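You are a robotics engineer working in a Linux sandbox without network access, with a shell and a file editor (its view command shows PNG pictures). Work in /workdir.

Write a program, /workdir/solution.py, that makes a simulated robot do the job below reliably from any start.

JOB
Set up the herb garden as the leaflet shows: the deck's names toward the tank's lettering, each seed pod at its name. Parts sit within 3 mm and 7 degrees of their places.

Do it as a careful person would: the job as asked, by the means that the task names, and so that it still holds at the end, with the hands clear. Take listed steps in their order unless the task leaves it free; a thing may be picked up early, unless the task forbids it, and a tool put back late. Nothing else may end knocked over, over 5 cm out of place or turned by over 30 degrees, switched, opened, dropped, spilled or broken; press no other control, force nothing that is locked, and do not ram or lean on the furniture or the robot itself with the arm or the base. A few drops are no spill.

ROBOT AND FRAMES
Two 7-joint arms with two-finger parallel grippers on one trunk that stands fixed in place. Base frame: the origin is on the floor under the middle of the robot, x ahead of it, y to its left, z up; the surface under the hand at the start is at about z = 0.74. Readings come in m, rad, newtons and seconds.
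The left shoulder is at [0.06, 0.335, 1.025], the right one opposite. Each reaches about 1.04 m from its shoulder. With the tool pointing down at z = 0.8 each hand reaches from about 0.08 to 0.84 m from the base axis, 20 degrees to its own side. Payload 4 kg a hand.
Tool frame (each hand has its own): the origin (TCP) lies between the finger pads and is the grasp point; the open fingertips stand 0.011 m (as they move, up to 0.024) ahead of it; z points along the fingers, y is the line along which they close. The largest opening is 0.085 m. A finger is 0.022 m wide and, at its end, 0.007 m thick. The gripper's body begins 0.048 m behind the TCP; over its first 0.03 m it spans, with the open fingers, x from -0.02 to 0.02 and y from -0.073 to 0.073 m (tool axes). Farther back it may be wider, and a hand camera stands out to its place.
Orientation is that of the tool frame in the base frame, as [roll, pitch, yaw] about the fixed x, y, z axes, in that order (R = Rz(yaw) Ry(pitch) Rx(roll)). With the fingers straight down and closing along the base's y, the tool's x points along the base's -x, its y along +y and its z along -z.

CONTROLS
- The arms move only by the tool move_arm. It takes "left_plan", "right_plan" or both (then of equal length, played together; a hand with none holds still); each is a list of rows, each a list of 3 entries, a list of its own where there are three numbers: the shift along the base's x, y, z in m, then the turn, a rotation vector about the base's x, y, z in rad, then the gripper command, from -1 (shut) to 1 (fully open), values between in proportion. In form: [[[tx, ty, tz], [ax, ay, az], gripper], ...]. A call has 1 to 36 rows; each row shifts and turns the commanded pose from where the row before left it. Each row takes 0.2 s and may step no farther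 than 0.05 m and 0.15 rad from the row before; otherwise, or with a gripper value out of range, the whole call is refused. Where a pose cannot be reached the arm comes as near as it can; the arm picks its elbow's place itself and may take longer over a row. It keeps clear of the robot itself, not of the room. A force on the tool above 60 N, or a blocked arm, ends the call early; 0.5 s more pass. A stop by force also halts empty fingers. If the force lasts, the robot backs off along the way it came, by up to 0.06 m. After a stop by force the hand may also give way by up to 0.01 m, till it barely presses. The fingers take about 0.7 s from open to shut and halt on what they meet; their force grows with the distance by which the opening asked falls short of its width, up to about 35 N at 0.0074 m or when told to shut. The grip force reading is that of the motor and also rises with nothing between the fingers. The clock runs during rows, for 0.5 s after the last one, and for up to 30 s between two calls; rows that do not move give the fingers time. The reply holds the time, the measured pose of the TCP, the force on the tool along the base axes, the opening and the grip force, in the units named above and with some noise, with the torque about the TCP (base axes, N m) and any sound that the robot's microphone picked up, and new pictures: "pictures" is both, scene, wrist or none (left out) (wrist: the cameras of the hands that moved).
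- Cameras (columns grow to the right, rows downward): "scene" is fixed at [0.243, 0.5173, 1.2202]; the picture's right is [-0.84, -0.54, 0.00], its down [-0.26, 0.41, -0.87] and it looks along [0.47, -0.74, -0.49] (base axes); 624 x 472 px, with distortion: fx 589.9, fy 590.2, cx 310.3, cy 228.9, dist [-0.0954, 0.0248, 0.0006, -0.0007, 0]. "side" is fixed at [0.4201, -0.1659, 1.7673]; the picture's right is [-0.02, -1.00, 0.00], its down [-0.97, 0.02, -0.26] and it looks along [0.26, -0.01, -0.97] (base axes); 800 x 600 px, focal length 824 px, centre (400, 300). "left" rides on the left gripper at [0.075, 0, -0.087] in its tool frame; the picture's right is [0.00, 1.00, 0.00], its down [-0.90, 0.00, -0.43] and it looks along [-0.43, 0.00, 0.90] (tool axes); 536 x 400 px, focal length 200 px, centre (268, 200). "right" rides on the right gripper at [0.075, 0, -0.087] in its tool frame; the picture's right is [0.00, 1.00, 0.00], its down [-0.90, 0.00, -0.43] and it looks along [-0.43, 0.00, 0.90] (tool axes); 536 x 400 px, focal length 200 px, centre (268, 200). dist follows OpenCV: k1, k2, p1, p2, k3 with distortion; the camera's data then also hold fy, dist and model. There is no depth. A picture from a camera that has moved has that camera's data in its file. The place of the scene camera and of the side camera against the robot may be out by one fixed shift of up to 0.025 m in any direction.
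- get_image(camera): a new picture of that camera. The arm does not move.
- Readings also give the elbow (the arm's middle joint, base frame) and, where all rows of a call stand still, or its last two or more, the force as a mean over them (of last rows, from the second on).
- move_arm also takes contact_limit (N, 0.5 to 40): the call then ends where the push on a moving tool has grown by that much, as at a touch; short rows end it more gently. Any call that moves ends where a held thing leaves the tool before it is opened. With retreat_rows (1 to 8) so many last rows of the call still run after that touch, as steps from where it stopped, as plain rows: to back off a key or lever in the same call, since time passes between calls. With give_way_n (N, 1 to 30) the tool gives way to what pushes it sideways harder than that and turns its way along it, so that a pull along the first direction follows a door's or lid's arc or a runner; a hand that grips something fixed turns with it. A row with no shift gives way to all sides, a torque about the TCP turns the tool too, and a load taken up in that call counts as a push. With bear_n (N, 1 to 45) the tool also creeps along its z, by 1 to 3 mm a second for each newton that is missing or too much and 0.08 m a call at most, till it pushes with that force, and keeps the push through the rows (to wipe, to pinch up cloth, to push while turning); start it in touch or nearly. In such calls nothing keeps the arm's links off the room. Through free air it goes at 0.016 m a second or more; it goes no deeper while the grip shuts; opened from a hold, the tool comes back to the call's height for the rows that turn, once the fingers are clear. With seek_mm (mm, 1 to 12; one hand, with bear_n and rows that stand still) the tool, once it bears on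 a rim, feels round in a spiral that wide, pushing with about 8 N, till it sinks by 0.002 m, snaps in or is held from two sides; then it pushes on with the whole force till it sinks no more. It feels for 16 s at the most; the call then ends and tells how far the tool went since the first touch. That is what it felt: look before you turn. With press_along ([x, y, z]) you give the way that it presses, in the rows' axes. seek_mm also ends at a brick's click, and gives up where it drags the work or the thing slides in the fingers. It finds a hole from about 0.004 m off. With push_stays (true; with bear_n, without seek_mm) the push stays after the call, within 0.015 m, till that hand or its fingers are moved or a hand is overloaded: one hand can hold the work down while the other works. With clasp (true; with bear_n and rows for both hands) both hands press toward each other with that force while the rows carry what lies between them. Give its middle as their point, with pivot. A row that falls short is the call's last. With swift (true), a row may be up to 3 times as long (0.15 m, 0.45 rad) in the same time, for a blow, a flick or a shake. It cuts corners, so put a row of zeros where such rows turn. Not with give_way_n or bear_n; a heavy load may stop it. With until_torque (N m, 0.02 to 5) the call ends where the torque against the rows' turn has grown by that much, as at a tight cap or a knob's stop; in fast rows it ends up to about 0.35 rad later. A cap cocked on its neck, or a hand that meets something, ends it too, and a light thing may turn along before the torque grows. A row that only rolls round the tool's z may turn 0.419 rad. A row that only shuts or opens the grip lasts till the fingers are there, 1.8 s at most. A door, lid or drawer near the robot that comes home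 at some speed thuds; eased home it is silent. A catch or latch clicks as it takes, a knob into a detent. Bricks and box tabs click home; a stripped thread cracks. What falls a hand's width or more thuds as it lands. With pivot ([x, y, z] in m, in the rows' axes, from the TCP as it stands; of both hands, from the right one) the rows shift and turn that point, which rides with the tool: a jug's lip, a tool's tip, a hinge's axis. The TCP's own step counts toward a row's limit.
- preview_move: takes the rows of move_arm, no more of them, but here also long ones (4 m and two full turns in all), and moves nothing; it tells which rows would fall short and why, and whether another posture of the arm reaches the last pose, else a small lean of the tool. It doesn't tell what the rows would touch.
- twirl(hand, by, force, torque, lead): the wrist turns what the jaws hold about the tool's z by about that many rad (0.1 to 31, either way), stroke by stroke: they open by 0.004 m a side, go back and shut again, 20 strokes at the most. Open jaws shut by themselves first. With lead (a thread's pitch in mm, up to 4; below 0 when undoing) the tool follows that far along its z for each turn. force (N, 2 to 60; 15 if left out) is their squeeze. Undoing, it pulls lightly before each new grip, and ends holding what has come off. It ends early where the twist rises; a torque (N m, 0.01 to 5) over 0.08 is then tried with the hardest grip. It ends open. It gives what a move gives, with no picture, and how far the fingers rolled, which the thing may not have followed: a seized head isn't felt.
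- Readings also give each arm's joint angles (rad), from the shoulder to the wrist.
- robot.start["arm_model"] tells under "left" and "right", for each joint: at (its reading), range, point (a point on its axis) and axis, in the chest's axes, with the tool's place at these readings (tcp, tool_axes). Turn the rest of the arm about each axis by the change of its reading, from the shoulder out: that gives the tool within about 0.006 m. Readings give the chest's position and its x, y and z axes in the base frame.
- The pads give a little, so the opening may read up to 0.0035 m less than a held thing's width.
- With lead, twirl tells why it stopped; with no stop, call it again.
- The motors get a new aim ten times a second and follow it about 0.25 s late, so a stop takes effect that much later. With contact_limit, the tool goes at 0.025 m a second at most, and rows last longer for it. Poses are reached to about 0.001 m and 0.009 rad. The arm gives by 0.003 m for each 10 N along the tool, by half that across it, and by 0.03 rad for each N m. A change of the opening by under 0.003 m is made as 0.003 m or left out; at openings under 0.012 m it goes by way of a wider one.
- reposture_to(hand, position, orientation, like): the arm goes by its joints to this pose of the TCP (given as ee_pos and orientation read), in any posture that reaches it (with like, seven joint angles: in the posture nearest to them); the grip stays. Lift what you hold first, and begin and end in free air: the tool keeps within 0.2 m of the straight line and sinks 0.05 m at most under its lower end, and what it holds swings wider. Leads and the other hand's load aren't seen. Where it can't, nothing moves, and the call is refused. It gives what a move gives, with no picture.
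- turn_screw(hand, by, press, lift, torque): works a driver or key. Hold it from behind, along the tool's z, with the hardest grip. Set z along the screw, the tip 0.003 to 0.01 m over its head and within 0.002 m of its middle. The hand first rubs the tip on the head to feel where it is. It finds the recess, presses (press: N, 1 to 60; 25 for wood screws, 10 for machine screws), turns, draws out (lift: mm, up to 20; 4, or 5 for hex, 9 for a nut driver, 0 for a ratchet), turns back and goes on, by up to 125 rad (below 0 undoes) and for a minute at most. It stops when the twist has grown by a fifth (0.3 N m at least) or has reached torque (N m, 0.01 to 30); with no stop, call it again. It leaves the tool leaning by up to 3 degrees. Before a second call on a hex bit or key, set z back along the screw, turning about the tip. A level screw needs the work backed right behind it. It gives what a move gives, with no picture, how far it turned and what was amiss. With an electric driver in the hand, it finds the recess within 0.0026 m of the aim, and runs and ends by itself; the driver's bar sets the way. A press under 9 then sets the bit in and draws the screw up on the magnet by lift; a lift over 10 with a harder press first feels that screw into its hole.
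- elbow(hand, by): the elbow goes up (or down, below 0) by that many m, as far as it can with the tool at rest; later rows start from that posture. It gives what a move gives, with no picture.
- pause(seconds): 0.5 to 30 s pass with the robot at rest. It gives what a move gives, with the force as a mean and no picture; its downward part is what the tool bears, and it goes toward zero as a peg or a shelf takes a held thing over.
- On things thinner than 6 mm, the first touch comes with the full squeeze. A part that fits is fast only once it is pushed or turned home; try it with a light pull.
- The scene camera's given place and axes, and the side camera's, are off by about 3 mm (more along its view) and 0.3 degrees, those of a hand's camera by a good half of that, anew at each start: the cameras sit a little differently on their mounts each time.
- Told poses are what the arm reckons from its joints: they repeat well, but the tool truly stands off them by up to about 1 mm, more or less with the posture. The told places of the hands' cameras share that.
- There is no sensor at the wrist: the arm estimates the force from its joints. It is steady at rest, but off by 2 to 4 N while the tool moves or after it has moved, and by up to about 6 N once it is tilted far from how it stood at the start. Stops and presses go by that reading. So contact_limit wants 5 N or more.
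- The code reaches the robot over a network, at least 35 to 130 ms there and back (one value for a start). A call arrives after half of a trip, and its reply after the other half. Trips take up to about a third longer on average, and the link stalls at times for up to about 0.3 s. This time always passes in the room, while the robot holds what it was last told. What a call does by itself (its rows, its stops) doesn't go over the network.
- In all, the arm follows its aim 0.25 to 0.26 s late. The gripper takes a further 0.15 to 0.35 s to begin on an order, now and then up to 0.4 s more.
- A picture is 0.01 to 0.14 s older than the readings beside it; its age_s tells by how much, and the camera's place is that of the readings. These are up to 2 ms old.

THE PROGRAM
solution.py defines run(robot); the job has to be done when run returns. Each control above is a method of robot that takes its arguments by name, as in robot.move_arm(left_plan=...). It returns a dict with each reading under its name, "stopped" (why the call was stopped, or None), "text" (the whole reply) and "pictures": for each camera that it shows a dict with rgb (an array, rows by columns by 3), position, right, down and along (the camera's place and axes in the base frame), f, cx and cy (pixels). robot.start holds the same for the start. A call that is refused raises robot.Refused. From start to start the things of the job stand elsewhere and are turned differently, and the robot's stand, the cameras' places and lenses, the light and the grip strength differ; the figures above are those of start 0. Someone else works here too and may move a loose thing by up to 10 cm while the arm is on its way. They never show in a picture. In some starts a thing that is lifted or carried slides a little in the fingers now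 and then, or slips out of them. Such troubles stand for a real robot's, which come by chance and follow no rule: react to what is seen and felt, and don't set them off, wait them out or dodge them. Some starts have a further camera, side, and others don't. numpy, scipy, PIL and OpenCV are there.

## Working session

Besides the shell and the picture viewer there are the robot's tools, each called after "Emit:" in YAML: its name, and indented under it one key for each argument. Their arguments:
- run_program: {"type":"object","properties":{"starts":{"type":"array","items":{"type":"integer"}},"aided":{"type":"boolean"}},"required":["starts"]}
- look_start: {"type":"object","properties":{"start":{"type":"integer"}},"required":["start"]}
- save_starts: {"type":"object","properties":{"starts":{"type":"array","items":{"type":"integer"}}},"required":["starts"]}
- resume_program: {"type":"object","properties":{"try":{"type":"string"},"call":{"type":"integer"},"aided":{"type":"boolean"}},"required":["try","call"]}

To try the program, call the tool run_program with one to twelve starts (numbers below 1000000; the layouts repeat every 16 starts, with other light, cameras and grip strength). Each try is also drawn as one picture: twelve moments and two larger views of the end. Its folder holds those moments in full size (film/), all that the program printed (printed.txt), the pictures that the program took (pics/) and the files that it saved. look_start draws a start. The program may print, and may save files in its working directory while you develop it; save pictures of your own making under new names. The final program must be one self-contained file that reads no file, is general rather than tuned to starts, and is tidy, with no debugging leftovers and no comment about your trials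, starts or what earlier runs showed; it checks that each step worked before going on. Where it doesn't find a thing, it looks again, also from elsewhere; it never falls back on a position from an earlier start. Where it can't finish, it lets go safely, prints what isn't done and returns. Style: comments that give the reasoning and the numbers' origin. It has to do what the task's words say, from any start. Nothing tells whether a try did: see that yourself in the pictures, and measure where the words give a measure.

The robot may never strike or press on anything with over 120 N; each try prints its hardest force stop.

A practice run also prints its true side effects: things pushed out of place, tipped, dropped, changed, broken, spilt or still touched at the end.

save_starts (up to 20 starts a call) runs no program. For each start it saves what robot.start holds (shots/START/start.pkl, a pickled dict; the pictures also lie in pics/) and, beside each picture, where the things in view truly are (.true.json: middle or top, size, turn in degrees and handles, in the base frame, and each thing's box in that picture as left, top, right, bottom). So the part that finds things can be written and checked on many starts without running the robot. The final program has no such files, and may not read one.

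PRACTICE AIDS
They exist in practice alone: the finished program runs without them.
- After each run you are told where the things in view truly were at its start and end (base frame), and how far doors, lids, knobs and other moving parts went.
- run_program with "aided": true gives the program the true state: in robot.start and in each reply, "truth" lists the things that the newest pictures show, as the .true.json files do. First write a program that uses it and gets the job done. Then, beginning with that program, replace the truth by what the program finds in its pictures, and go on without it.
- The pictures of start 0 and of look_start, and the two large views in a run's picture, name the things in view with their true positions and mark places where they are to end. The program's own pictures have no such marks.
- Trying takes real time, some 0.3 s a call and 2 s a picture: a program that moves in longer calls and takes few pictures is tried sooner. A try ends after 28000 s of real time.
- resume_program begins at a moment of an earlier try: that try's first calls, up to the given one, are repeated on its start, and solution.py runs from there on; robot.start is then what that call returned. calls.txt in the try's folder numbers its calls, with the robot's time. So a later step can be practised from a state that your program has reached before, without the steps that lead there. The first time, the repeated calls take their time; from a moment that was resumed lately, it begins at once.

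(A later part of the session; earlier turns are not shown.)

```bash
cd /workdir && cat src/30_vision.py src/40_search.py
```

```text
# ---------------------------------------------------------------- pictures

# A hand camera in its tool's frame, as the pictures' data give it; its axes are right, down, along.
CAMERA = shift(0.075, 0, -0.0875) @ turn(-25.48 * DEG * Y) @ turn(np.pi / 2 * Z)
TABLE_LIGHT = 100       # pictures are scaled so that the table has this grey value
CELL = 3 * MM           # the part of the table that is searched, as a grid
FIELD = np.stack(np.meshgrid(np.arange(0.38, 1.0, CELL), np.arange(-0.82, 0.46, CELL), 0, indexing="ij"), -1)[:, :, 0]


class View:
    """One picture of a hand camera, with soft maps that tell how well each pixel fits each paint."""

    def __init__(self, picture, gap, mount=np.eye(4), gains=np.ones(3)):
        # The common ceiling keeps overexposed white from taking on a tint.
        self.rgb = np.minimum(picture["rgb"] * gains, 255 * gains.min()).astype(np.float32)
        axes = np.array([picture[k] for k in ("right", "down", "along")])
        told = shift(picture["position"]) @ turn(Rotation.from_matrix(axes.T).as_rotvec())
        self.tool, self.gap = told @ inverse(CAMERA), gap
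        self.remount(mount)
        self.focal = picture["f"]
        self.centre = np.array([picture["cx"], picture["cy"]]) - 0.5    # pixel i spans i to i + 1
        self.free = self.past_gripper()
        self.measure_colours()

    def remount(self, mount):
        camera = self.tool @ CAMERA @ mount
        self.eye, self.axes = camera[:3, 3], camera[:3, :3].T

    def project(self, points):
        local = (np.asarray(points) - self.eye) @ self.axes.T
        return self.centre + self.focal * local[..., :2] / np.maximum(local[..., 2:], 0.005)

    def sight(self, pixels):
        flat = (np.asarray(pixels, float) - self.centre) / self.focal
        return flat @ self.axes[:2] + self.axes[2]

    def on_level(self, pixels, height):
        sight = self.sight(pixels)
        return self.eye + sight * (height - self.eye[2]) / np.minimum(sight[..., 2:], -1e-3)

    def past_gripper(self):
        hidden = np.zeros(self.rgb.shape[:2], np.uint8)
        for block in gripper_blocks(self.gap):
            corners = np.round(self.project(apply(self.tool, block))).astype(np.int32)
            cv2.fillConvexPoly(hidden, cv2.convexHull(corners), 1)
        return 1 - cv2.dilate(hidden, np.ones((3, 3), np.uint8)).astype(np.float32)

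    def measure_colours(self):
        rgb = cv2.GaussianBlur(self.rgb, (0, 0), 0.7)
        red, green, blue = cv2.split(rgb)
        total = red + green + blue + 30     # the 30 calms the hue of dark, grainy pixels
        self.warm, self.green = (red - blue) / total, (2 * green - red - blue) / total
        self.light = rgb.mean(2) / TABLE_LIGHT
        self.maps = {}

    def balance(self):
        """From a view of the whole table: the gains that make white neutral and the table TABLE_LIGHT."""
        pixels = self.project(FIELD + TABLE_Z * Z)
        colours = self.sample(cv2.blur(self.rgb, (3, 3)), pixels)[self.sample(self.free, pixels) > 0.99]
        table, colours = np.median(colours.mean(1)), colours[colours.max(1) < 245]
        white = np.median(colours[colours.min(1) >= np.percentile(colours.min(1), 96)], axis=0)
        return white.mean() / white * TABLE_LIGHT / table

    def paint(self, name):
        if name not in self.maps:
            self.maps[name] = PAINTS[name](self.warm, self.green, self.light).astype(np.float32)
        return self.maps[name]

    @staticmethod
    def sample(image, pixels):
        flat = np.asarray(pixels, np.float32).reshape(len(pixels), -1, 2)
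        values = cv2.remap(image, flat, None, cv2.INTER_LINEAR, borderMode=cv2.BORDER_CONSTANT)
        return values.reshape(np.shape(pixels)[:-1] + image.shape[2:])


def band(value, a, b, c, d):
    return np.minimum(ramp(value, a, b), ramp(value, d, c))


# By warmth, greenness and light. In balanced pictures the wooden top reads about (0.14, 0.01, 1),
# white (0, 0, 1.9), a dome (-0.06, 0.02, 1.6), the deck (-0.08, -0.02, 0.7), the pump (-0.08, -0.03, 0.3).
PAINTS = {
    "white": lambda w, g, l: band(w, -0.16, -0.08, 0.03, 0.11) * band(g, -0.2, -0.1, 0.1, 0.2) * ramp(l, 0.3, 0.8),
    "glass": lambda w, g, l: band(w, -0.25, -0.18, -0.02, 0.10) * band(g, -0.15, -0.05, 0.12, 0.22) * ramp(l, 0.3, 0.7),
    "metal": lambda w, g, l: ramp(w, 0.12, 0.03) * band(g, -0.2, -0.1, 0.1, 0.2),
    "slate": lambda w, g, l: ramp(w, 0.08, -0.02) * band(g, -0.2, -0.1, 0.1, 0.2) * band(l, 0.08, 0.2, 1.05, 1.4),
    "black": lambda w, g, l: ramp(l, 0.85, 0.25) * ramp(w, 0.16, 0.04) * band(g, -0.3, -0.15, 0.15, 0.3),
    "darker": lambda w, g, l: -np.log(l + 0.1),
    "paler": lambda w, g, l: 0.6 * ramp(w, 0.14, 0.02) + 0.8 * np.log(l + 0.1),
    "vivid": lambda w, g, l: ramp(np.hypot(w + 0.05, g), 0.12, 0.35),
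    "blue": lambda w, g, l: ramp(w * np.minimum(l, 1.2), -0.04, -0.14) * ramp(g, -0.35, -0.2),
    "green": lambda w, g, l: ramp(g, 0.12, 0.33) * ramp(w, 0.2, 0.1),
    "yellow": lambda w, g, l: ramp(g, 0.09, 0.2) * ramp(w, 0.12, 0.25),
    "purple": lambda w, g, l: ramp(g, -0.1, -0.28) * ramp(w, 0.15, 0.0),
    "orange": lambda w, g, l: ramp(w, 0.25, 0.39) * ramp(g, 0.12, 0.02),
}


# ---------------------------------------------------------------- fitting a shape to its edges

CHANCE, FOUND, CERTAIN = 0.35, 0.5, 0.8     # shares of a part's edges that are in place
NARROW, WIDE = (4, 3, 2, 2), (9, 7, 5, 4, 3, 2, 2)      # how far the rounds of a fit look for an edge, pixels


def first_hit(parts, eye, sight):
    """For rays eye + t * sight: the t at which each meets one of the parts."""
    nearest, rays = np.full(len(sight), np.inf), unit(sight)
    for part in parts:
        toward = part.pose[:3, 3] - eye
        if toward @ toward - (rays @ toward).max() ** 2 > part.shape.radius ** 2:
            continue
        back = inverse(part.pose)
        local_eye, local_sight = apply(back, eye), sight @ back[:3, :3].T
        for solid in part.shape.solids:
            nearest = np.minimum(nearest, solid.entry(local_eye, local_sight))
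    return nearest


def visible_edges(shape, pose, view, others=()):
    """The shape's edges that should show in this view, as (paint, points, outward directions)."""
    eye = apply(inverse(pose), view.eye)
    marks = [mark for mark in shape.marks if mark.face[0] @ pose[2, :3] > 0.75]
    plain = None if marks else "any" if shape.paint == "metal" else shape.paint     # metal mirrors any colour
    paints = {solid: solid.paint or plain for solid in shape.solids + shape.hulls}
    groups = []
    for solid, paint in paints.items():
        if paint:
            points, outward = solid.outline(eye)
            # An edge shows if the ray just outside it passes the same paint and all that is nearer.
            sight, keep = points + MM * outward - eye, np.ones(len(points), bool)
            for other in paints:
                if other is not solid and (other in shape.solids or paints[other] == paint):
                    keep &= other.entry(eye, sight) > (1e9 if paints[other] == paint else 1)
            groups.append((paint, points[keep], outward[keep]))
    for mark in marks:
        sight = mark.point - eye
        keep = dot(mark.face, unit(sight)) < -0.2
        for solid in shape.solids:
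            keep &= solid.entry(eye, sight) > 1 - 6 * MM / np.linalg.norm(sight, axis=1)    # some lie sunken
        outward = unit(np.cross(mark.tangent, sight))
        outward *= np.sign(dot(outward, mark.other))[:, None]
        groups.append((mark.paint, mark.point[keep], outward[keep]))
    for paint, points, outward in groups:
        if len(points):
            points, outward = apply(pose, points), outward @ pose[:3, :3].T
            keep = view.sample(view.free, view.project(points)) > 0.99
            keep &= first_hit(others, view.eye, points + 0.7 * MM * outward - view.eye) > 0.985
            if keep.any():
                yield paint, points[keep], outward[keep]


def find_edges(view, paint, points, outward, reach):
    """Searches across each expected edge, up to reach pixels, for a step out of the paint.

    The paint picks the edge; the plain colour gradient, which has no bias, places it.
    Returns the offsets along the picture's normals, those normals and a strength from 0 to 1.
    """
    pixels = view.project(points)
    normal = unit(outward @ view.axes[:2].T)
    steps = np.arange(-reach - 2, reach + 2.1, 0.5)
    line = pixels[:, None] + steps[:, None] * normal[:, None]
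    beside = (normal[:, ::-1] * [1, -1])[:, None]
    colour = sum(view.sample(view.rgb, line + k * beside) for k in (-0.8, 0, 0.8)) / 3
    inside = view.sample(view.paint(paint), line) if paint != "any" else np.tile(-steps, (len(line), 1))
    slope = np.linalg.norm(colour[:, 2:] - colour[:, :-2], axis=2)
    slope = (slope[:, :-2] + 2 * slope[:, 1:-1] + slope[:, 2:]) / 4      # now at steps[2:-2]
    before, here, after = slope[:, 1:-3], slope[:, 2:-2], slope[:, 3:-1]    # at steps[4:-4]
    drop = (inside[:, :-8] + inside[:, 1:-7] - inside[:, 7:-1] - inside[:, 8:]) / 2
    strength = ramp(drop, 0.05, 0.45) * ramp(here, 4, 20) * ((here >= before) & (here > after))
    strength *= view.sample(view.free, line[:, 4:-4]) > 0.99
    best = np.argmax(strength * np.sqrt(here) * np.exp(-0.5 * (steps[4:-4] / reach) ** 2), axis=1)
    rows = np.arange(len(points))
    a, b, c = before[rows, best], here[rows, best], after[rows, best]
    offset = steps[4:-4][best] + 0.25 * np.clip((a - c) / np.minimum(a - 2 * b + c, -1e-6), -1, 1)
    return offset, normal, strength[rows, best]


def edge_equations(shape, pose, view, others, reach, pivot):
    """A row for each expected edge point: how its pixel offset changes as the shape shifts and turns
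    about the pivot (six numbers), the offset found, the edge's strength and its say in the match."""
    table = [np.zeros((0, 9))]
    for paint, points, outward in visible_edges(shape, pose, view, others):
        offset, normal, strength = find_edges(view, paint, points, outward, reach)
        sight = points - view.eye
        depth = (sight @ view.axes[2])[:, None]
        across = normal @ view.axes[:2]
        pull = (across - dot(across, sight)[:, None] / depth * view.axes[2]) * view.focal / depth
        # Short sides and small features tell one turn from another, so they get nearly the say of long ones.
        sides = np.argmax(np.hstack([outward @ pose[:3, :3], -outward @ pose[:3, :3]]), axis=1)
        say = 1 / (np.bincount(sides)[sides] + 8)
        table.append(np.column_stack([pull, np.cross(points - pivot, pull), offset, strength, say]))
    return np.vstack(table)


def solve(table, stiffness, moved, reach):
    """Least squares that lets go of stray edges. Returns the step and the share of edges that agree."""
    rows, (offsets, strengths, say) = table[:, :-3], table[:, -3:].T
    step = np.zeros(len(moved))
    for scale in (reach, reach / 2, reach / 3, reach / 4):
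        weights = strengths / (1 + ((offsets - rows @ step) / scale) ** 2) ** 2
        step = np.linalg.solve(rows.T @ (rows * weights[:, None]) + stiffness,
                               rows.T @ (weights * offsets) - stiffness @ moved)
    agreement = ramp(strengths, 0.05, 0.4) * ramp(np.abs(offsets - rows @ step), 1.6, 0.8)
    return step, float(say @ agreement / (say.sum() + 1e-9))


def nudged(pose, step, pivot):
    return shift(pivot + step[:3]) @ turn(step[3:]) @ shift(-pivot) @ pose


@dataclass
class Fit:
    pose: np.ndarray
    match: float        # the share of the expected edge points that were found in place
    count: float        # how many edge points were expected in a view

    @property
    def score(self):
        """The match, but a few points prove nothing."""
        return self.match * ramp(self.count, 8, 24)

    @property
    def refuted(self):
        return bool(self.count > 24 and self.match < CHANCE)


NOTHING = Fit(np.eye(4), 0, 0)


def fit(shape, pose, views, slack, others=(), reaches=(6, 4, 3, 2, 2), axes=np.eye(3), hinge=None):
    """Moves a pose till the shape's edges lie on those in the pictures.

    slack tells how far the pose may be off: three shifts and three turns, along the given axes and
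    about the hinge, a point on the shape. reaches are the search widths of the rounds, in pixels.
    """
    frame = np.kron(np.eye(2), axes)
    stiffness = frame @ np.diag(1 / np.square(slack)) @ frame.T
    moved = np.zeros(6)
    for reach in reaches:
        pivot = apply(pose, shape.solids[0].centre if hinge is None else hinge)
        table = np.vstack([edge_equations(shape, pose, view, others, reach, pivot) for view in views])
        step, match = solve(table, stiffness, moved, reach)
        moved += step
        pose = nudged(pose, step, pivot)
    return Fit(pose, match, len(table) / len(views))


def standing(distance, angle):
    """The slack of a thing that stands on a level surface of known height."""
    return np.array([distance, distance, 0.01 * MM, 0.01 * DEG, 0.01 * DEG, angle])


def afloat(distance, angle):
    return np.repeat([distance, angle], 3)


def fit_mount(part, views, others):
    """Finds how a hand camera truly sits, from pictures of one standing part from several sides."""
    stiffness = np.diag(1 / np.square([*standing(10 * MM, 3 * DEG), *[2 * MM] * 3, *[0.3 * DEG] * 3]))
    pose, mount, moved = part.pose, np.eye(4), np.zeros(12)
    for reach in (8, 6, 4, 3, 2, 2):
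        tables = []
        for view in views:
            view.remount(mount)
            table = edge_equations(part.shape, pose, view, others, reach, pose[:3, 3])
            # Moving the camera one way does what moving the part the other way would.
            pull, torque = table[:, :3], table[:, 3:6] + np.cross(pose[:3, 3] - view.eye, table[:, :3])
            tables.append(np.hstack([table[:, :6], -pull @ view.axes.T, -torque @ view.axes.T, table[:, 6:]]))
        step, match = solve(np.vstack(tables), stiffness, moved, reach)
        moved += step
        pose, mount = nudged(pose, step[:6], pose[:3, 3]), mount @ shift(step[6:9]) @ turn(step[9:])
    return mount, Fit(pose, match, np.mean([len(table) for table in tables]))


# ---------------------------------------------------------------- finding parts

# The ways in which a part can lie on a flat surface, as turns in degrees; the usual one first.
# A basket on its side rests on its flange and its foot; the pump can rest on its spout and one edge.
ATTITUDES = {"post": [90 * X, 90 * Y], "pump": [0 * X, 90 * X, 90 * Y, 141 * Y], "basket": [0 * X, 78 * X, 180 * X],
             **dict.fromkeys(("dome", *HERBS), [0 * X, 90 * X, 180 * X]), "leaflet": [-29 * X]}


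def resting(kind, level):
    """The poses of a part that lies on a surface, with the middle of its first solid over the origin."""
    parts = [Part(kind, turn(attitude * DEG)) for attitude in ATTITUDES.get(kind, [0 * X])]
    return [shift(-apply(part.pose, part.shape.solids[0].centre)[:2], level - part.bottom) @ part.pose
            for part in parts]


def plan_view(views, paint, height):
    """A paint map of the table as from straight above, true for things at this height."""
    total, weight = 0, 1e-3
    for view in views:
        points = FIELD + height * Z
        pixels = view.project(points)
        sight = unit(points - view.eye)
        # Steep rays count most: they show little of a thing's sides.
        share = view.sample(view.free, pixels) * ramp(-sight[..., 2], 0.5, 1) ** 3
        total, weight = total + share * view.sample(view.paint(paint), pixels), weight + share
    return (total / weight).astype(np.float32)


def stamp(kind, pose):
    """A filter that answers 1 where the part's footprint is full of paint and its surroundings bare."""
    solids = SHAPES[kind].solids[:1] if kind in (*HERBS, "leaflet") else SHAPES[kind].solids
    half = int(np.abs(apply(pose, SHAPES[kind].corners)[:, :2]).max() / CELL) + 5
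    inside = np.zeros((2 * half + 1, 2 * half + 1), np.uint8)
    for solid in solids:
        cells = np.round((apply(pose, solid.edges.point)[:, 1::-1] / CELL + half) * 16).astype(np.int32)
        cv2.fillConvexPoly(inside, cv2.convexHull(cells), 1, shift=4)
    square = np.ones((3, 3), np.uint8)
    around = cv2.dilate(inside, square, iterations=4) - cv2.dilate(inside, square)
    if kind == "basket" and abs(pose[2, 2]) > 0.9:      # its bore is dark
        cv2.circle(inside, (half, half), round(12 * MM / CELL), 0, -1)
        cv2.circle(around, (half, half), round(9 * MM / CELL), 2, -1)
    return (inside / inside.sum() - around / around.sum()).astype(np.float32)


def guesses(kind, rest, views, taken, most):
    """The places where the plan view looks most like the part, each as a list of the likeliest turns."""
    shape = SHAPES[kind]
    body = (shape.hulls + shape.solids)[0]
    top = apply(rest, body.edges.point)[:, 2].max()
    paint = plan_view(views, shape.paint, 0.7 * top + 0.3 * apply(rest, body.centre)[2])
    round_from_above = kind in ROUND and abs(rest[2, 2]) > 0.9
    peaks, most_turns = [], 16 if shape.radius < 0.06 else 4    # a small footprint tells little of the turn
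    for yaw in np.arange(0, 360, 360 if round_from_above else 7.5) * DEG:
        score = cv2.filter2D(paint, -1, stamp(kind, turn(yaw * Z) @ rest), borderType=cv2.BORDER_CONSTANT)
        cells = np.argwhere((score > 0.15) & (score >= cv2.dilate(score, np.ones((7, 7), np.uint8))))
        peaks += [(score[i, j], FIELD[i, j], yaw) for i, j in cells]
    places = []
    for _, spot, yaw in sorted(peaks, key=lambda peak: -peak[0]):
        near = [turns for centre, turns in places if np.linalg.norm(centre - spot) < 0.02]
        if near and len(near[0]) < most_turns or not near and len(places) < most:
            guess = Part(kind, shift(spot) @ turn(yaw * Z) @ rest)
            if near and not any(alike(guess, other) for other in near[0]):
                near[0].append(guess)
            elif not near and not any(overlap(guess, other) for other in taken):
                places.append((spot, [guess]))
    return [turns for _, turns in places]


def overlap(part, other):
    centres = [part.middle, *(apply(part.pose, solid.centre) for solid in part.shape.solids[:2])]
    local = apply(inverse(other.pose), centres)
    if other.kind == "leaflet":     # the parts printed on it mustn't pass for real ones, which would be behind it
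        aside, behind, _ = local[0]
        return behind > -15 * MM and abs(aside) < 0.22 + 0.6 * behind
    return any(solid.distance(local).min() < 2 * MM for solid in other.shape.solids)


def alike(part, other):
    return angle_between(part.pose, nearest_like(part.kind, other.pose, part.pose)) < 20 * DEG


def worth(view, part):
    """A view is good if it shows all of the part, from near and from steeply above."""
    sight = part.middle - view.eye
    shown = view.sample(view.free, view.project(apply(part.pose, part.shape.corners))).mean()
    return shown * ramp(-unit(sight)[2], 0.3, 1) / np.linalg.norm(sight)


def best_views(part, views):
    return sorted(views, key=lambda view: -worth(view, part))[:3]


def weigh(guess, views, taken, slack):
    """Fits a guess. It counts for nothing inside another part, and for less if it would mostly be hidden."""
    views = best_views(guess, views)
    found = fit(guess.shape, guess.pose, views, slack, taken, WIDE)
    part = Part(guess.kind, found.pose)
    points = apply(part.pose, part.shape.solids[0].edges.point)
    shown = [view.sample(view.free, view.project(points)) * (first_hit(taken, view.eye, points - view.eye) > 0.98)
             for view in views]
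    found.match *= ramp(np.mean(shown), 0.2, 0.45) * (not any(overlap(part, other) for other in taken))
    return found


def find(kind, level, views, taken):
    """The best fit of a part that lies flat at this level and isn't one of the taken.

    A less usual attitude has to fit clearly better.
    """
    best = NOTHING
    for rest in resting(kind, level):
        to_beat = best.score + 0.1
        for turns in guesses(kind, rest, views, taken, 8):
            for guess in turns:
                found = weigh(guess, views, taken, standing(10 * MM, 10 * DEG))
                if found.score > to_beat:
                    best, to_beat = found, found.score
            if best.score > CERTAIN:
                return best
    return best


def find_leaning(kind, views, taken):
    """The best fit of a part that leans on something: each way of lying flat is tilted and let loose."""
    fits = [NOTHING]
    for rest in resting(kind, TABLE_Z):
        for guess in sum(guesses(kind, rest, views, taken, 2), []):
            axes = (guess.pose @ inverse(rest))[:3, :3]
            for tilt in (0 * X, X, -X, Y, -Y):
                pose = nudged(guess.pose, np.hstack([3 * MM * Z, 25 * DEG * axes @ tilt]), guess.middle)
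                found = weigh(Part(kind, pose), views, taken, afloat(8 * MM, 12 * DEG))
                if -3 * MM < Part(kind, found.pose).bottom - TABLE_Z < 12 * MM:
                    fits.append(found)
    return max(fits, key=lambda found: found.score)


def ground_under(part, parts):
    """The height of the surface below a part's middle."""
    return max(TABLE_Z, part.middle[2] - first_hit(parts, part.middle, -Z[None])[0])
```

```bash
cd /workdir && cat src/50_arm.py src/60_plan.py
```

```text
# ---------------------------------------------------------------- one arm

ROW_SHIFT, ROW_TURN = 0.04, 0.14    # a little under what a row may step
TOUCH = 8       # N; the force reading wanders by 2 to 4 N while the tool moves
WRIST_BACK, ARM_LENGTH = 0.31, 0.715    # from the arm model; stretched out, the arm is 0.735 long


class Setback(Exception):
    """Something went otherwise than planned, and the step has to be begun anew."""


def travel_level(parts, point, hanging=0.0):
    """The TCP's height at which the fingers, and what hangs from them, pass over all round a point.

    No loose part is over 60 mm high. Hand and load reach out 0.2 m, and waypoints lie 0.15 m apart.
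    """
    tops = [part.top for part in parts if part.kind != "leaflet"        # that stands behind all the rest
            and np.linalg.norm((part.middle - point)[:2]) < 0.35]
    return max([TABLE_Z + 60 * MM] + tops) + max(hanging, tip_reach(0)) + 25 * MM


def raised(tool, parts, hanging=0.0):
    return lifted(tool, max(0, travel_level(parts, tool[:3, 3], hanging) - tool[2, 3]))


class Arm:
    """Rows add up on the commanded pose, not on the measured one, so that pose is kept as aim."""

    def __init__(self, robot, name):
        self.robot, self.name = robot, name
        self.side = 1 if name == "left" else -1
        self.shoulder = np.add(robot.start["chest position"], robot.start["arm_model"][name]["point"][1])
        self.read(robot.start)
        self.aim, self.opening = self.pose, OPEN
        self.held_gap = None        # the opening on the part in the hand
        self.mount = np.eye(4)      # how the camera's true place differs from the told one
        self.gains = View(robot.start["pictures"][name], self.gap).balance()

    def read(self, reply):
        angles = Rotation.from_euler("xyz", reply[f"{self.name}_orientation"])
        self.pose = shift(reply[f"{self.name}_ee_pos"]) @ turn(angles.as_rotvec())
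        self.gap = reply[f"{self.name}_finger_gap"]
        self.force = np.array(reply[f"{self.name}_wrist_force"])
        self.reply = reply

    def row(self, step=np.zeros(3), rotvec=np.zeros(3)):
        return [step.tolist(), rotvec.tolist(), float(np.clip(2 * self.opening / OPEN - 1, -1, 1))]

    def rows(self, poses, most_shift, most_turn=ROW_TURN):
        rows = []
        for start, end in zip([self.aim, *poses], poses):
            step, rotvec = end[:3, 3] - start[:3, 3], rotation_between(start, end)
            count = int(max(np.linalg.norm(step) / most_shift, np.linalg.norm(rotvec) / most_turn)) + 1
            rows += [self.row(step / count, rotvec / count)] * count
        return rows

    def play(self, rows, **options):
        """Runs rows. Tells whether they all ran; if not, the robot goes on from where it stands."""
        for first in range(0, len(rows), 36):
            try:
                self.read(self.robot.move_arm(**{f"{self.name}_plan": rows[first:first + 36]}, **options))
            except self.robot.Refused as refusal:
                self.aim = self.pose
                raise Setback(refusal)
            stopped = self.reply["stopped"] or "short" in self.reply["text"]
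            if stopped:
                self.aim = self.pose
            if self.held_gap and self.gap < max(self.held_gap - 1.2 * MM, (self.held_gap + self.opening) / 2):
                self.held_gap = None
                raise Setback("it left the fingers")
            if stopped:
                return False
        return True

    def move(self, *poses, step=ROW_SHIFT):
        rows, self.aim = self.rows(poses, step), poses[-1]
        if not self.play(rows):
            raise Setback(f"the {self.name} arm didn't get where it was sent")

    def feel(self, pose, step, touched=np.inf):
        """Moves down till the tool is there or touches something. Tells whether it got there.

        The joints' friction can pass for a touch, but only a true one comes again at the same height.
        touched is the height of an earlier one.
        """
        while True:
            rows, self.aim = self.rows([pose], step), pose
            if self.play(rows, contact_limit=TOUCH) or self.pose[2, 3] < pose[2, 3] + 4 * MM:
                return True
            if self.pose[2, 3] > touched - 1.5 * MM:
                return False
            touched = self.pose[2, 3]
            self.move(lifted(self.aim, 5 * MM))

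    def rise(self, parts, hanging=0.0):
        self.move(self.within_reach(raised(self.aim, parts, hanging)), step=20 * MM)

    def settle(self, pose, within=0.3 * MM):
        """The joints stick by about a millimetre, so the aim is moved till the reading is right."""
        for _ in range(5):
            miss, skew = pose[:3, 3] - self.pose[:3, 3], rotation_between(self.pose, pose)
            if np.linalg.norm(miss * [1, 1, 0.3]) < within and np.linalg.norm(skew) < 12 * within:
                break
            at = self.aim[:3, 3]
            self.move(shift(at + 0.7 * miss) @ turn(0.7 * skew) @ shift(-at) @ self.aim)

    def set_opening(self, opening):
        self.opening, self.held_gap = opening, None
        self.play([self.row()])

    def look(self):
        self.play([self.row()], pictures="wrist")
        return View(self.reply["pictures"][self.name], self.gap, self.mount, self.gains)

    def twist(self, pose):
        """How far the wrist is wound from the middle of its range; its stops are at 175 degrees.

        In the middle the camera faces away from the shoulder, and 15 degrees inward (joint readings).
        """
        return wrap(azimuth_of(pose) - heading(pose[:3, 3] - self.shoulder) + self.side * 15 * DEG)

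    def stretch(self, pose):
        return np.linalg.norm(apply(pose, -WRIST_BACK * Z) - self.shoulder)

    def within_reach(self, pose):
        """The pose, drawn level toward the shoulder as far as the arm's length asks."""
        out = apply(pose, -WRIST_BACK * Z) - self.shoulder
        excess = np.linalg.norm(out[:2]) - np.sqrt(ARM_LENGTH ** 2 - out[2] ** 2)
        return shift(-max(0, excess) * unit(out[:2]), 0) @ pose

    def route(self, start, end, parts, hanging=0.0):
        """Up, across and down, as waypoints; the wrist turns the way that keeps it off its stops."""
        first, last = (raised(pose, parts, hanging) for pose in (start, end))
        here, there = first[:3, 3], last[:3, 3]
        swing = (self.twist(end) - self.twist(start)
                 + wrap(heading(there - self.shoulder) - heading(here - self.shoulder)))
        tilt = rotation_between(start, turn(-swing * Z) @ end)
        count = int(max(abs(swing) / (35 * DEG), np.linalg.norm(there - here) / 0.15)) + 1
        across = [shift(here + share * (there - here)) @ turn(share * swing * Z) @ turn(share * tilt)
                  @ shift(-here) @ first for share in np.arange(1, count) / count]
        return [first, *(self.within_reach(raised(pose, parts, hanging)) for pose in across), last, end]

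    def can_follow(self, poses):
        try:
            reply = self.robot.preview_move(**{f"{self.name}_plan": self.rows(poses, 0.3, 1.2)})
        except self.robot.Refused:
            return False
        if "would fall short" in reply["text"]: note(reply["text"][:200])  #dev
        return "would fall short" not in reply["text"]


# ---------------------------------------------------------------- choosing a grip

@dataclass
class Handling:
    floor: float        # the fingertips stay above this height on the part (mm), clear of what surrounds its seat
    widths: dict        # the camera's azimuth on the part (degrees) -> the width between the pads (mm)
    depth: float        # how far it sinks from the rim of its seat till it is home (mm)
    squeeze: float = 85     # how much less than the width the jaws are asked for (mm); 85 is all they have


HANDLING = {
    "pump": Handling(13, {0: 30, 90: 40}, 8),
    "deck": Handling(13, {90: 12, -90: 12}, 7),
    "basket": Handling(27, {0: 37}, 28),
    **{herb: Handling(33, {0: 23}, 34) for herb in HERBS},
    "dome": Handling(12, {0: 44}, 10, 3),       # a full grip flattens it, and it won't go over the basket
    "post": Handling(65, {90: 22, 0: 14}, 35),     # held at its middle, its weight doesn't turn it in the fingers
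    "hood": Handling(5, {90: 32, -90: 32}, 24),
}
PLAY = 6 * MM       # each open pad passes the part at this distance
# Of the tool against the part, in degrees. 129 and 135 are half way from upside down to lying on the side.
LEANS = (0, 6, 12, 18, 24, 30, 38, 45, 52, 60, 72, 85, 98, 110, 120, 129, 135, 150, 165, 180)
MOST_LEAN = 56 * DEG
MOST_SLANT = 0.55   # the sine of the angle by which the jaws may close off the level


@lru_cache
def gripper_points(gap):
    """Points all over the gripper and its camera, in the tool frame."""
    camera = apply(CAMERA, [(x, y, z) for x in (-0.022, 0.022) for y in (-0.022, 0.022) for z in (-0.025, 0.003)])
    points = [a + share * (b - a) for block in gripper_blocks(gap) + [camera]
              for i, a in enumerate(block) for b in block[:i] for share in np.linspace(0, 1, 7)]
    _, first = np.unique(np.round(np.array(points) / (4 * MM)), axis=0, return_index=True)
    return np.vstack([np.array(points)[first], *gripper_blocks(gap)[:2]])


def open_gripper_points(width):
    """The room that the gripper needs to open round a part."""
    return np.vstack([gripper_points(width + 2 * PLAY), *gripper_blocks(width + 2 * MM)[:2]])


def lowest(tool, gap):
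    return min(apply(tool, block)[:, 2].min() for block in gripper_blocks(gap))


def crowding(points, parts):
    """A cost that grows as the points come near the parts; infinite within a millimetre."""
    cost = 0
    for part in parts:
        local = apply(inverse(part.pose), points)
        for solid in part.shape.solids:
            if solid.distance(local.mean(0)) < 0.17:    # no point is farther from their middle
                distance = solid.distance(local).min() - (part.kind == "leaflet") * 8 * MM      # roughly placed
                cost += np.exp(-distance / (3 * MM)) if distance > MM else np.inf
    return 6 * cost


def grips(kind):
    """The tool poses, in the part's frame, at which it can be held, each with the width there.

    A part is stood up by taking it with the tool leaning one way and putting it down leaning the
    other. Leans over 60 degrees serve only to take up a fallen part and lay it down better.
    """
    for azimuth, width in HANDLING[kind].widths.items():
        for lean in sorted({side * lean for side in SIDES for lean in LEANS}):
            pad, upright = (tool_pose(0 * Z, azimuth * DEG, angle * DEG) @ shift((10 * MM - tip_reach(width * MM)) * Z)
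                            for angle in (lean, lean if abs(lean) <= 60 else 0))
            yield lifted(pad, HANDLING[kind].floor * MM - lowest(upright, width * MM)), width * MM


def clear_of_ground(tool, width, part):
    """A grip, drawn back along the pads till the fingers clear what the part lies on.

    Jaws that close aslant must still reach past the part's middle; else there is no such grip.
    """
    slant = tool[2, 1]
    up = Z - slant * tool[:3, 1]
    lack = part.bottom + 2 * MM - min(lowest(tool, width), lowest(tool, width + 2 * PLAY))
    tool = shift(up * max(0, lack) / up[2]) @ tool
    tips = apply(tool, [(side * 11 * MM, 0, tip_reach(width)) for side in SIDES])
    return tool if abs(slant) < 0.15 or tips[:, 2].min() < part.middle[2] - MM else None


def strain(arm, tool, level):
    """A cost for how awkward a pose, and the spot above it at travel level, are for the arm."""
    stretch = max(arm.stretch(tool), arm.stretch(lifted(tool, max(0, level - tool[2, 3]))))
    lean = np.arccos(np.clip(-tool[2, 2], -1, 1))
    if stretch > ARM_LENGTH or lean > MOST_LEAN or abs(arm.twist(tool)) > 168 * DEG:
        return np.inf
    return (0.4 * (lean / (20 * DEG)) ** 2 + ramp(stretch, ARM_LENGTH - 0.03, ARM_LENGTH) ** 2
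            + 2 * ramp(abs(arm.twist(tool)), 120 * DEG, 168 * DEG) ** 2)


@dataclass
class Plan:
    cost: float
    arm: Arm
    width: float
    start: np.ndarray   # the part's poses, each the twin by symmetry that goes with the grip
    goal: np.ndarray
    grip: np.ndarray    # the tool's pose on the part

    @property
    def pick(self):
        return self.start @ self.grip

    @property
    def put(self):
        return self.goal @ self.grip

    @property
    def hanging(self):
        return self.grip[2, 3]

    def is_like(self, other):
        return self.arm is other.arm and max(angle_between(self.pick, other.pick),
                                             angle_between(self.put, other.put)) < 20 * DEG


def put_options(arm, goals, held, width, body, others, level):
    """Of the poses to set a held part down in, those that the hand has room for, each with its cost."""
    for goal in goals:
        # Where the fingertips would meet the table before a lying part does, it falls the last few mm.
        fall = max(0, TABLE_Z + 3 * MM - lowest(goal @ held, width))
        goal = lifted(goal, fall)
        cost = strain(arm, goal @ held, level) + fall / (2 * MM) if fall < 8 * MM else np.inf
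        if cost < np.inf:
            cost += crowding(apply(lifted(goal @ held, 4 * MM), body), others)
        if cost < np.inf:
            yield cost, goal


def plans(arms, part, target, parts):
    """All ways to take a part and set it down at the target, the best first."""
    others = [other for other in parts if other is not part]
    turns, found = symmetries(part.kind), []
    goals = [target @ one for one in turns if one[2, 2] > 0]
    for arm, (grip, width) in product(arms, grips(part.kind)):
        body, puts = open_gripper_points(width), {}
        # From straight above a part the camera sees nothing of its seat.
        blind = 2 * ramp(np.linalg.norm((grip @ CAMERA)[:2, 3]), 30 * MM, 15 * MM)
        pick_level, put_level = (travel_level(others, spot, grip[2, 3]) for spot in (part.middle, target[:3, 3]))
        for start in (part.pose @ one for one in turns):
            pick = start @ grip
            usable = abs(pick[2, 1]) < MOST_SLANT and strain(arm, pick, pick_level) < np.inf
            pick = clear_of_ground(pick, width, part) if usable else None
            if pick is None:
                continue
            held = inverse(start) @ pick
            key = tuple(np.round(held[:3, 3] / MM))
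            if key not in puts:
                puts[key] = list(put_options(arm, goals, held, width, body, others, put_level))
            if puts[key]:
                # Level jaws are preferred, and a wrist that has little to turn.
                twist = arm.twist(pick)
                cost = (strain(arm, pick, pick_level) + crowding(apply(pick, body), others) + blind
                        + 8 * pick[2, 1] ** 2 + 0.1 * abs(twist - arm.twist(arm.aim)))
                found += [Plan(cost + put_cost + 0.2 * abs(arm.twist(goal @ held) - twist), arm, width, start, goal, held)
                          for put_cost, goal in puts[key] if cost < np.inf]
    return sorted(found, key=lambda plan: plan.cost)


def stopovers(part, parts):
    """Poses for a part on free spots of the table in easy reach: the usual attitude first, the opener spot first."""
    others = [other for other in parts if other is not part]
    spots = [np.array([x, y, TABLE_Z]) for x in (0.50, 0.56) for y in np.arange(-0.45, 0.3, 0.07)]
    room = [min(solid.distance(apply(inverse(other.pose), spot)) for other in others for solid in other.shape.solids)
            for spot in spots]
    spots = [spots[k] * (X + Y) for k in np.argsort(room)[::-1] if np.linalg.norm(spots[k] - part.middle) > 0.06]
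    outline = np.vstack([solid.edges.point for solid in part.shape.solids])
    for rest in resting(part.kind, TABLE_Z):
        yaws = [0] if part.kind in ROUND and abs(rest[2, 2]) > 0.9 else range(0, 360, 45)
        poses = [shift(spot) @ turn(yaw * DEG * Z) @ rest for spot in spots for yaw in yaws]
        yield from [pose for pose in poses if crowding(apply(pose, outline), others) < 0.001][:16]     # 26 mm clear


def viewpoints(arm, point, parts):
    """Three tool poses from which the camera sees a point from well apart."""
    level, body, options = travel_level(parts, point), gripper_points(OPEN), []
    ray = unit(CAMERA[:3, 2] - 0.25 * CAMERA[:3, 1])        # passes well clear of the fingertips
    for azimuth in np.arange(0, 360, 30) * DEG:
        for lean in np.array([-12, 10, 35]) * DEG:
            tool = tool_pose(point, azimuth, lean) @ shift(-CAMERA[:3, 3])
            sight = tool[:3, :3] @ ray
            tool = shift(-sight * max(0.2, (level - tool[2, 3]) / -sight[2])) @ tool
            cost = 0.3 * strain(arm, tool, level) + crowding(apply(tool, body), parts)
            if cost < np.inf and np.hypot(*tool[:2, 3]) > 0.35:
                options.append((cost, sight, tool))
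    chosen = []
    for _ in options[:3]:
        chosen.append(min(options, key=lambda option: option[0] - 4 * min(
            [1] + [np.linalg.norm(option[1] - sight) for _, sight, _ in chosen])))
    return sorted((tool for _, _, tool in chosen), key=arm.twist)
```

```bash
cd /workdir && cat src/65_bench.py
```

```text
# ---------------------------------------------------------------- what stands where

@dataclass(eq=False)
class Seat:
    """A place in the finished garden."""
    kind: str
    under: "Seat" = None
    offset: tuple = (0, 0, 0)       # mm, on the part in the seat under it
    part: Part = None
    felt_home: bool = False         # the part was felt to go all the way in
    failures: list = field(default_factory=list)    # the plans that have gone wrong
    dead_ends: int = 0              # how often there was no plan at all

    @property
    def pose(self):
        return self.under.part.pose @ shift(np.array(self.offset) * MM)

    def holds(self, pose):
        """Whether a part at this pose is home: as near as the job asks, give or take what can't be seen.

        The post's place is hard to see, and it can't be far off without falling; so too the hood on it.
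        """
        home = nearest_like(self.kind, self.pose, pose)
        hinge = SHAPES[self.kind].corners.mean(0) * Z
        off = apply(pose, hinge) - apply(home, hinge)
        aside = (7 if self.kind in TALL else 3.5) * MM
        return np.linalg.norm(off[:2]) < aside and abs(off[2]) < 3 * MM and angle_between(home, pose) < 7 * DEG


def leaflet_order(herbs):
    """The seats in the order of the leaflet's steps; herbs are the names on the deck, left to right."""
    tank = Seat("tank")
    deck, post = Seat("deck", tank, (0, 0, 53)), Seat("post", tank, (*SOCKET, 25))
    baskets = [Seat("basket", deck, (*hole, PLATE - 28)) for hole in HOLES]
    pods = [Seat(herb, basket, (0, 0, 4)) for herb, basket in zip(herbs, baskets)]
    domes = [Seat("dome", basket, (0, 0, 28)) for basket in baskets]
    return [tank, Seat("pump", tank, (0, 0, 4)), deck, *baskets, *pods, *domes, post, Seat("hood", post, (0, 0, 136))]


def read_herbs(deck, views):
    """The herbs in the order of the coloured bars that go with the names on the deck."""
    bars = apply(deck.pose, np.array([[(x + along, y, PLATE) for along in (-15, 0, 15)] for x, y in BARS]) * MM)
    votes = [sum(view.sample(view.paint(colour) * view.free, view.project(bars)).sum(1) for view in views)
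             for colour in HERBS.values()]
    _, order = linear_sum_assignment(np.transpose(votes), maximize=True)
    return [list(HERBS)[index] for index in order]


class Bench:
    """Keeps track of the parts. A lost one keeps its last pose, and its seat till it is found elsewhere."""

    def __init__(self):
        self.parts, self.seats = [], []
        self.lost = [Part(kind, shift(FIELD.mean((0, 1)) + TABLE_Z * Z)) for kind in KIT for _ in range(KIT[kind])]

    def but(self, part):
        """The other parts, as far as their places are known."""
        return [other for other in self.parts + list(filter(self.seat_of, self.lost)) if other is not part]

    @property
    def obstacles(self):
        return self.parts + self.lost

    def seat_of(self, part):
        return next((seat for seat in self.seats if seat.part is part), None)

    def loose(self, kind):
        return [part for part in self.parts if part.kind == kind and not self.seat_of(part)]

    def riders(self, part):
        """All that sits in or on a part."""
        above = [seat.part for seat in self.seats if seat.part and seat.under and seat.under.part is part]
        return above + [rider for other in above for rider in self.riders(other)]

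    @property
    def landmark(self):
        """The part that tells best where the garden is: the deck once it is on, else the tank."""
        seated = {seat.kind: seat.part for seat in self.seats if seat.part}
        return seated.get("deck", seated.get("tank"))

    def shift_part(self, part, pose):
        change = pose @ inverse(part.pose)
        moved = self.seats[0].part if part is self.landmark else part
        for other in [moved, *self.riders(moved)]:
            other.pose = change @ other.pose

    def doubt(self, part):
        if part in self.parts:
            self.parts.remove(part)
            self.lost.append(part)

    def accept(self, part):
        self.lost.remove(part)
        self.parts.append(part)

    def unseat(self, part):
        for other in [part, *self.riders(part)] if self.seat_of(part) else []:
            self.seat_of(other).part = None
            if other is not part:
                self.doubt(other)

    def refit(self, part, views, play):
        """Fits a part that stands about where it is believed to; play is in m.

        A wide search may catch on a neighbouring edge, so it has to fit clearly better than a narrow one.
        """
        found, wide = (fit(part.shape, part.pose, views, standing(play, play / 0.06), self.but(part), reaches)
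                       for reaches in (NARROW, WIDE))
        if play > 4 * MM and wide.score > found.score + 0.15:
            found = wide
        note(" refit", part.kind, f"m{found.match:.2f} n{found.count:.0f}", dpose(part.pose, found.pose), vs(Part(part.kind, found.pose)))  #dev
        if found.score > FOUND:
            self.shift_part(part, found.pose)
        return found

    def review(self, views):
        """Doubts each part that someone may have moved, if these views ought to show it and don't."""
        missing = []
        for part in self.parts:
            shown = [view for view in best_views(part, views) if worth(view, part) > 2.5]
            if shown and part.kind != "leaflet" and (part is self.landmark or not self.seat_of(part)):
                found = fit(part.shape, part.pose, shown, standing(2 * MM, 2 * DEG), self.but(part), NARROW)
                missing += [part] * found.refuted
                if found.refuted: note(" DOUBT", part.kind, f"m{found.match:.2f} n{found.count:.0f}", vs(part))  #dev
        for part in missing:
            self.doubt(part)
        return missing

    def search(self, views):
        """Looks for the lost parts in these views; for those in a seat, only once the garden is found."""
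        for part in sorted(self.lost, key=lambda part: list(SHAPES).index(part.kind)):
            if part is self.landmark and (self.riders(part) or not self.tank_stands_under(part, views)):
                found = self.whole_garden(views)
            elif part is self.landmark or not (self.seat_of(part) and self.landmark in self.lost):
                found = self.locate(part, views)
            else:
                continue
            note(" search", part.kind, f"m{found.match:.2f} n{found.count:.0f}", "seated" * bool(self.seat_of(part)), vs(Part(part.kind, found.pose)))  #dev
            if found.score > FOUND:
                self.accept(part)

    def locate(self, part, views):
        """Finds one part: home in its seat, stuck on the way in, or somewhere else.

        A free fit always does a little better than one that is held to the seat, so it has to do
        clearly better; the more so if the hand felt the part go home.
        """
        seat, found = self.seat_of(part), NOTHING
        if seat:
            if part is not self.landmark:
                self.refit(self.landmark, best_views(self.landmark, views), 2 * MM)
            home, found = self.in_seat(seat, views), self.near_seat(seat, views)
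            note("  home", f"{home.score:.2f} free {found.score:.2f}", seat.holds(found.pose), seat.felt_home)  #dev
            lead = np.inf if seat.holds(found.pose) else 0.2 if seat.felt_home else 0.05
            if home.score > max(FOUND, found.score - lead) and seat.holds(home.pose):
                part.pose = home.pose
                return home
        if found.score < CERTAIN:
            found = max(found, self.anywhere(part, views), key=lambda found: found.score)
        if found.score < (CERTAIN if seat and seat.felt_home else FOUND):
            return NOTHING
        if not (seat and seat.holds(found.pose)):
            self.unseat(part)
        part.pose = found.pose
        return found

    def whole_garden(self, views):
        """Finds the garden, which moves as one, by its landmark."""
        part = self.landmark
        loose = [other for other in self.parts if not self.seat_of(other)]
        found = find(part.kind, part.bottom, views, loose)
        if found.score > CHANCE:
            self.shift_part(part, found.pose)
        return self.refit(part, best_views(part, views), 2 * MM)

    def tank_stands_under(self, part, views):
        tank = self.seats[0].part
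        return part is not tank and fit(tank.shape, tank.pose, views, standing(2 * MM, 2 * DEG),
                                        self.but(tank) + [part]).score > 0.4

    def in_seat(self, seat, views):
        """The fit of a part that is home. Only the post and the hood on it have play enough to lean."""
        leaning = [0.3 * MM, 0.3 * MM, 0.01 * MM, 1 * DEG, 1 * DEG, 1 * DEG]
        slack = leaning if seat.kind in TALL else standing(2 * MM, 2 * DEG)
        home = Part(seat.kind, seat.pose)
        return fit(home.shape, home.pose, best_views(home, views), slack, self.but(seat.part), hinge=20 * MM * Z)

    def near_seat(self, seat, views):
        """The best fit of a part that is in its seat, or has stuck on the way in."""
        guesses = [Part(seat.kind, lifted(seat.pose, height * MM)) for height in range(0, HANDLING[seat.kind].depth + 7, 7)]
        return max((fit(guess.shape, guess.pose, best_views(guess, views), afloat(4 * MM, 4 * DEG), self.but(seat.part),
                        (7, 5, 4, 3, 2, 2)) for guess in guesses), key=lambda found: found.score)

    def anywhere(self, part, views):
        """The best fit of a part that lies on the table, in the tank or on the deck."""
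        others, best = self.but(part), NOTHING
        floors = [seat.part.pose[2, 3] + {"tank": 4, "deck": PLATE}[seat.kind] * MM
                  for seat in self.seats if seat.part in others and seat.kind in ("tank", "deck")]
        for level in [TABLE_Z, *floors]:
            found = find(part.kind, level, views, others)
            if found.score > best.score + 0.1 and abs(ground_under(Part(part.kind, found.pose), others) - level) < 2 * MM:
                best = found
            if best.score > CERTAIN:
                return best
        if best.score < FOUND + 0.15:
            leaning = find_leaning(part.kind, views, others)
            if leaning.score > max(best.score, FOUND) + 0.15:       # a fit so free finds more by chance
                return leaning
        return best
```

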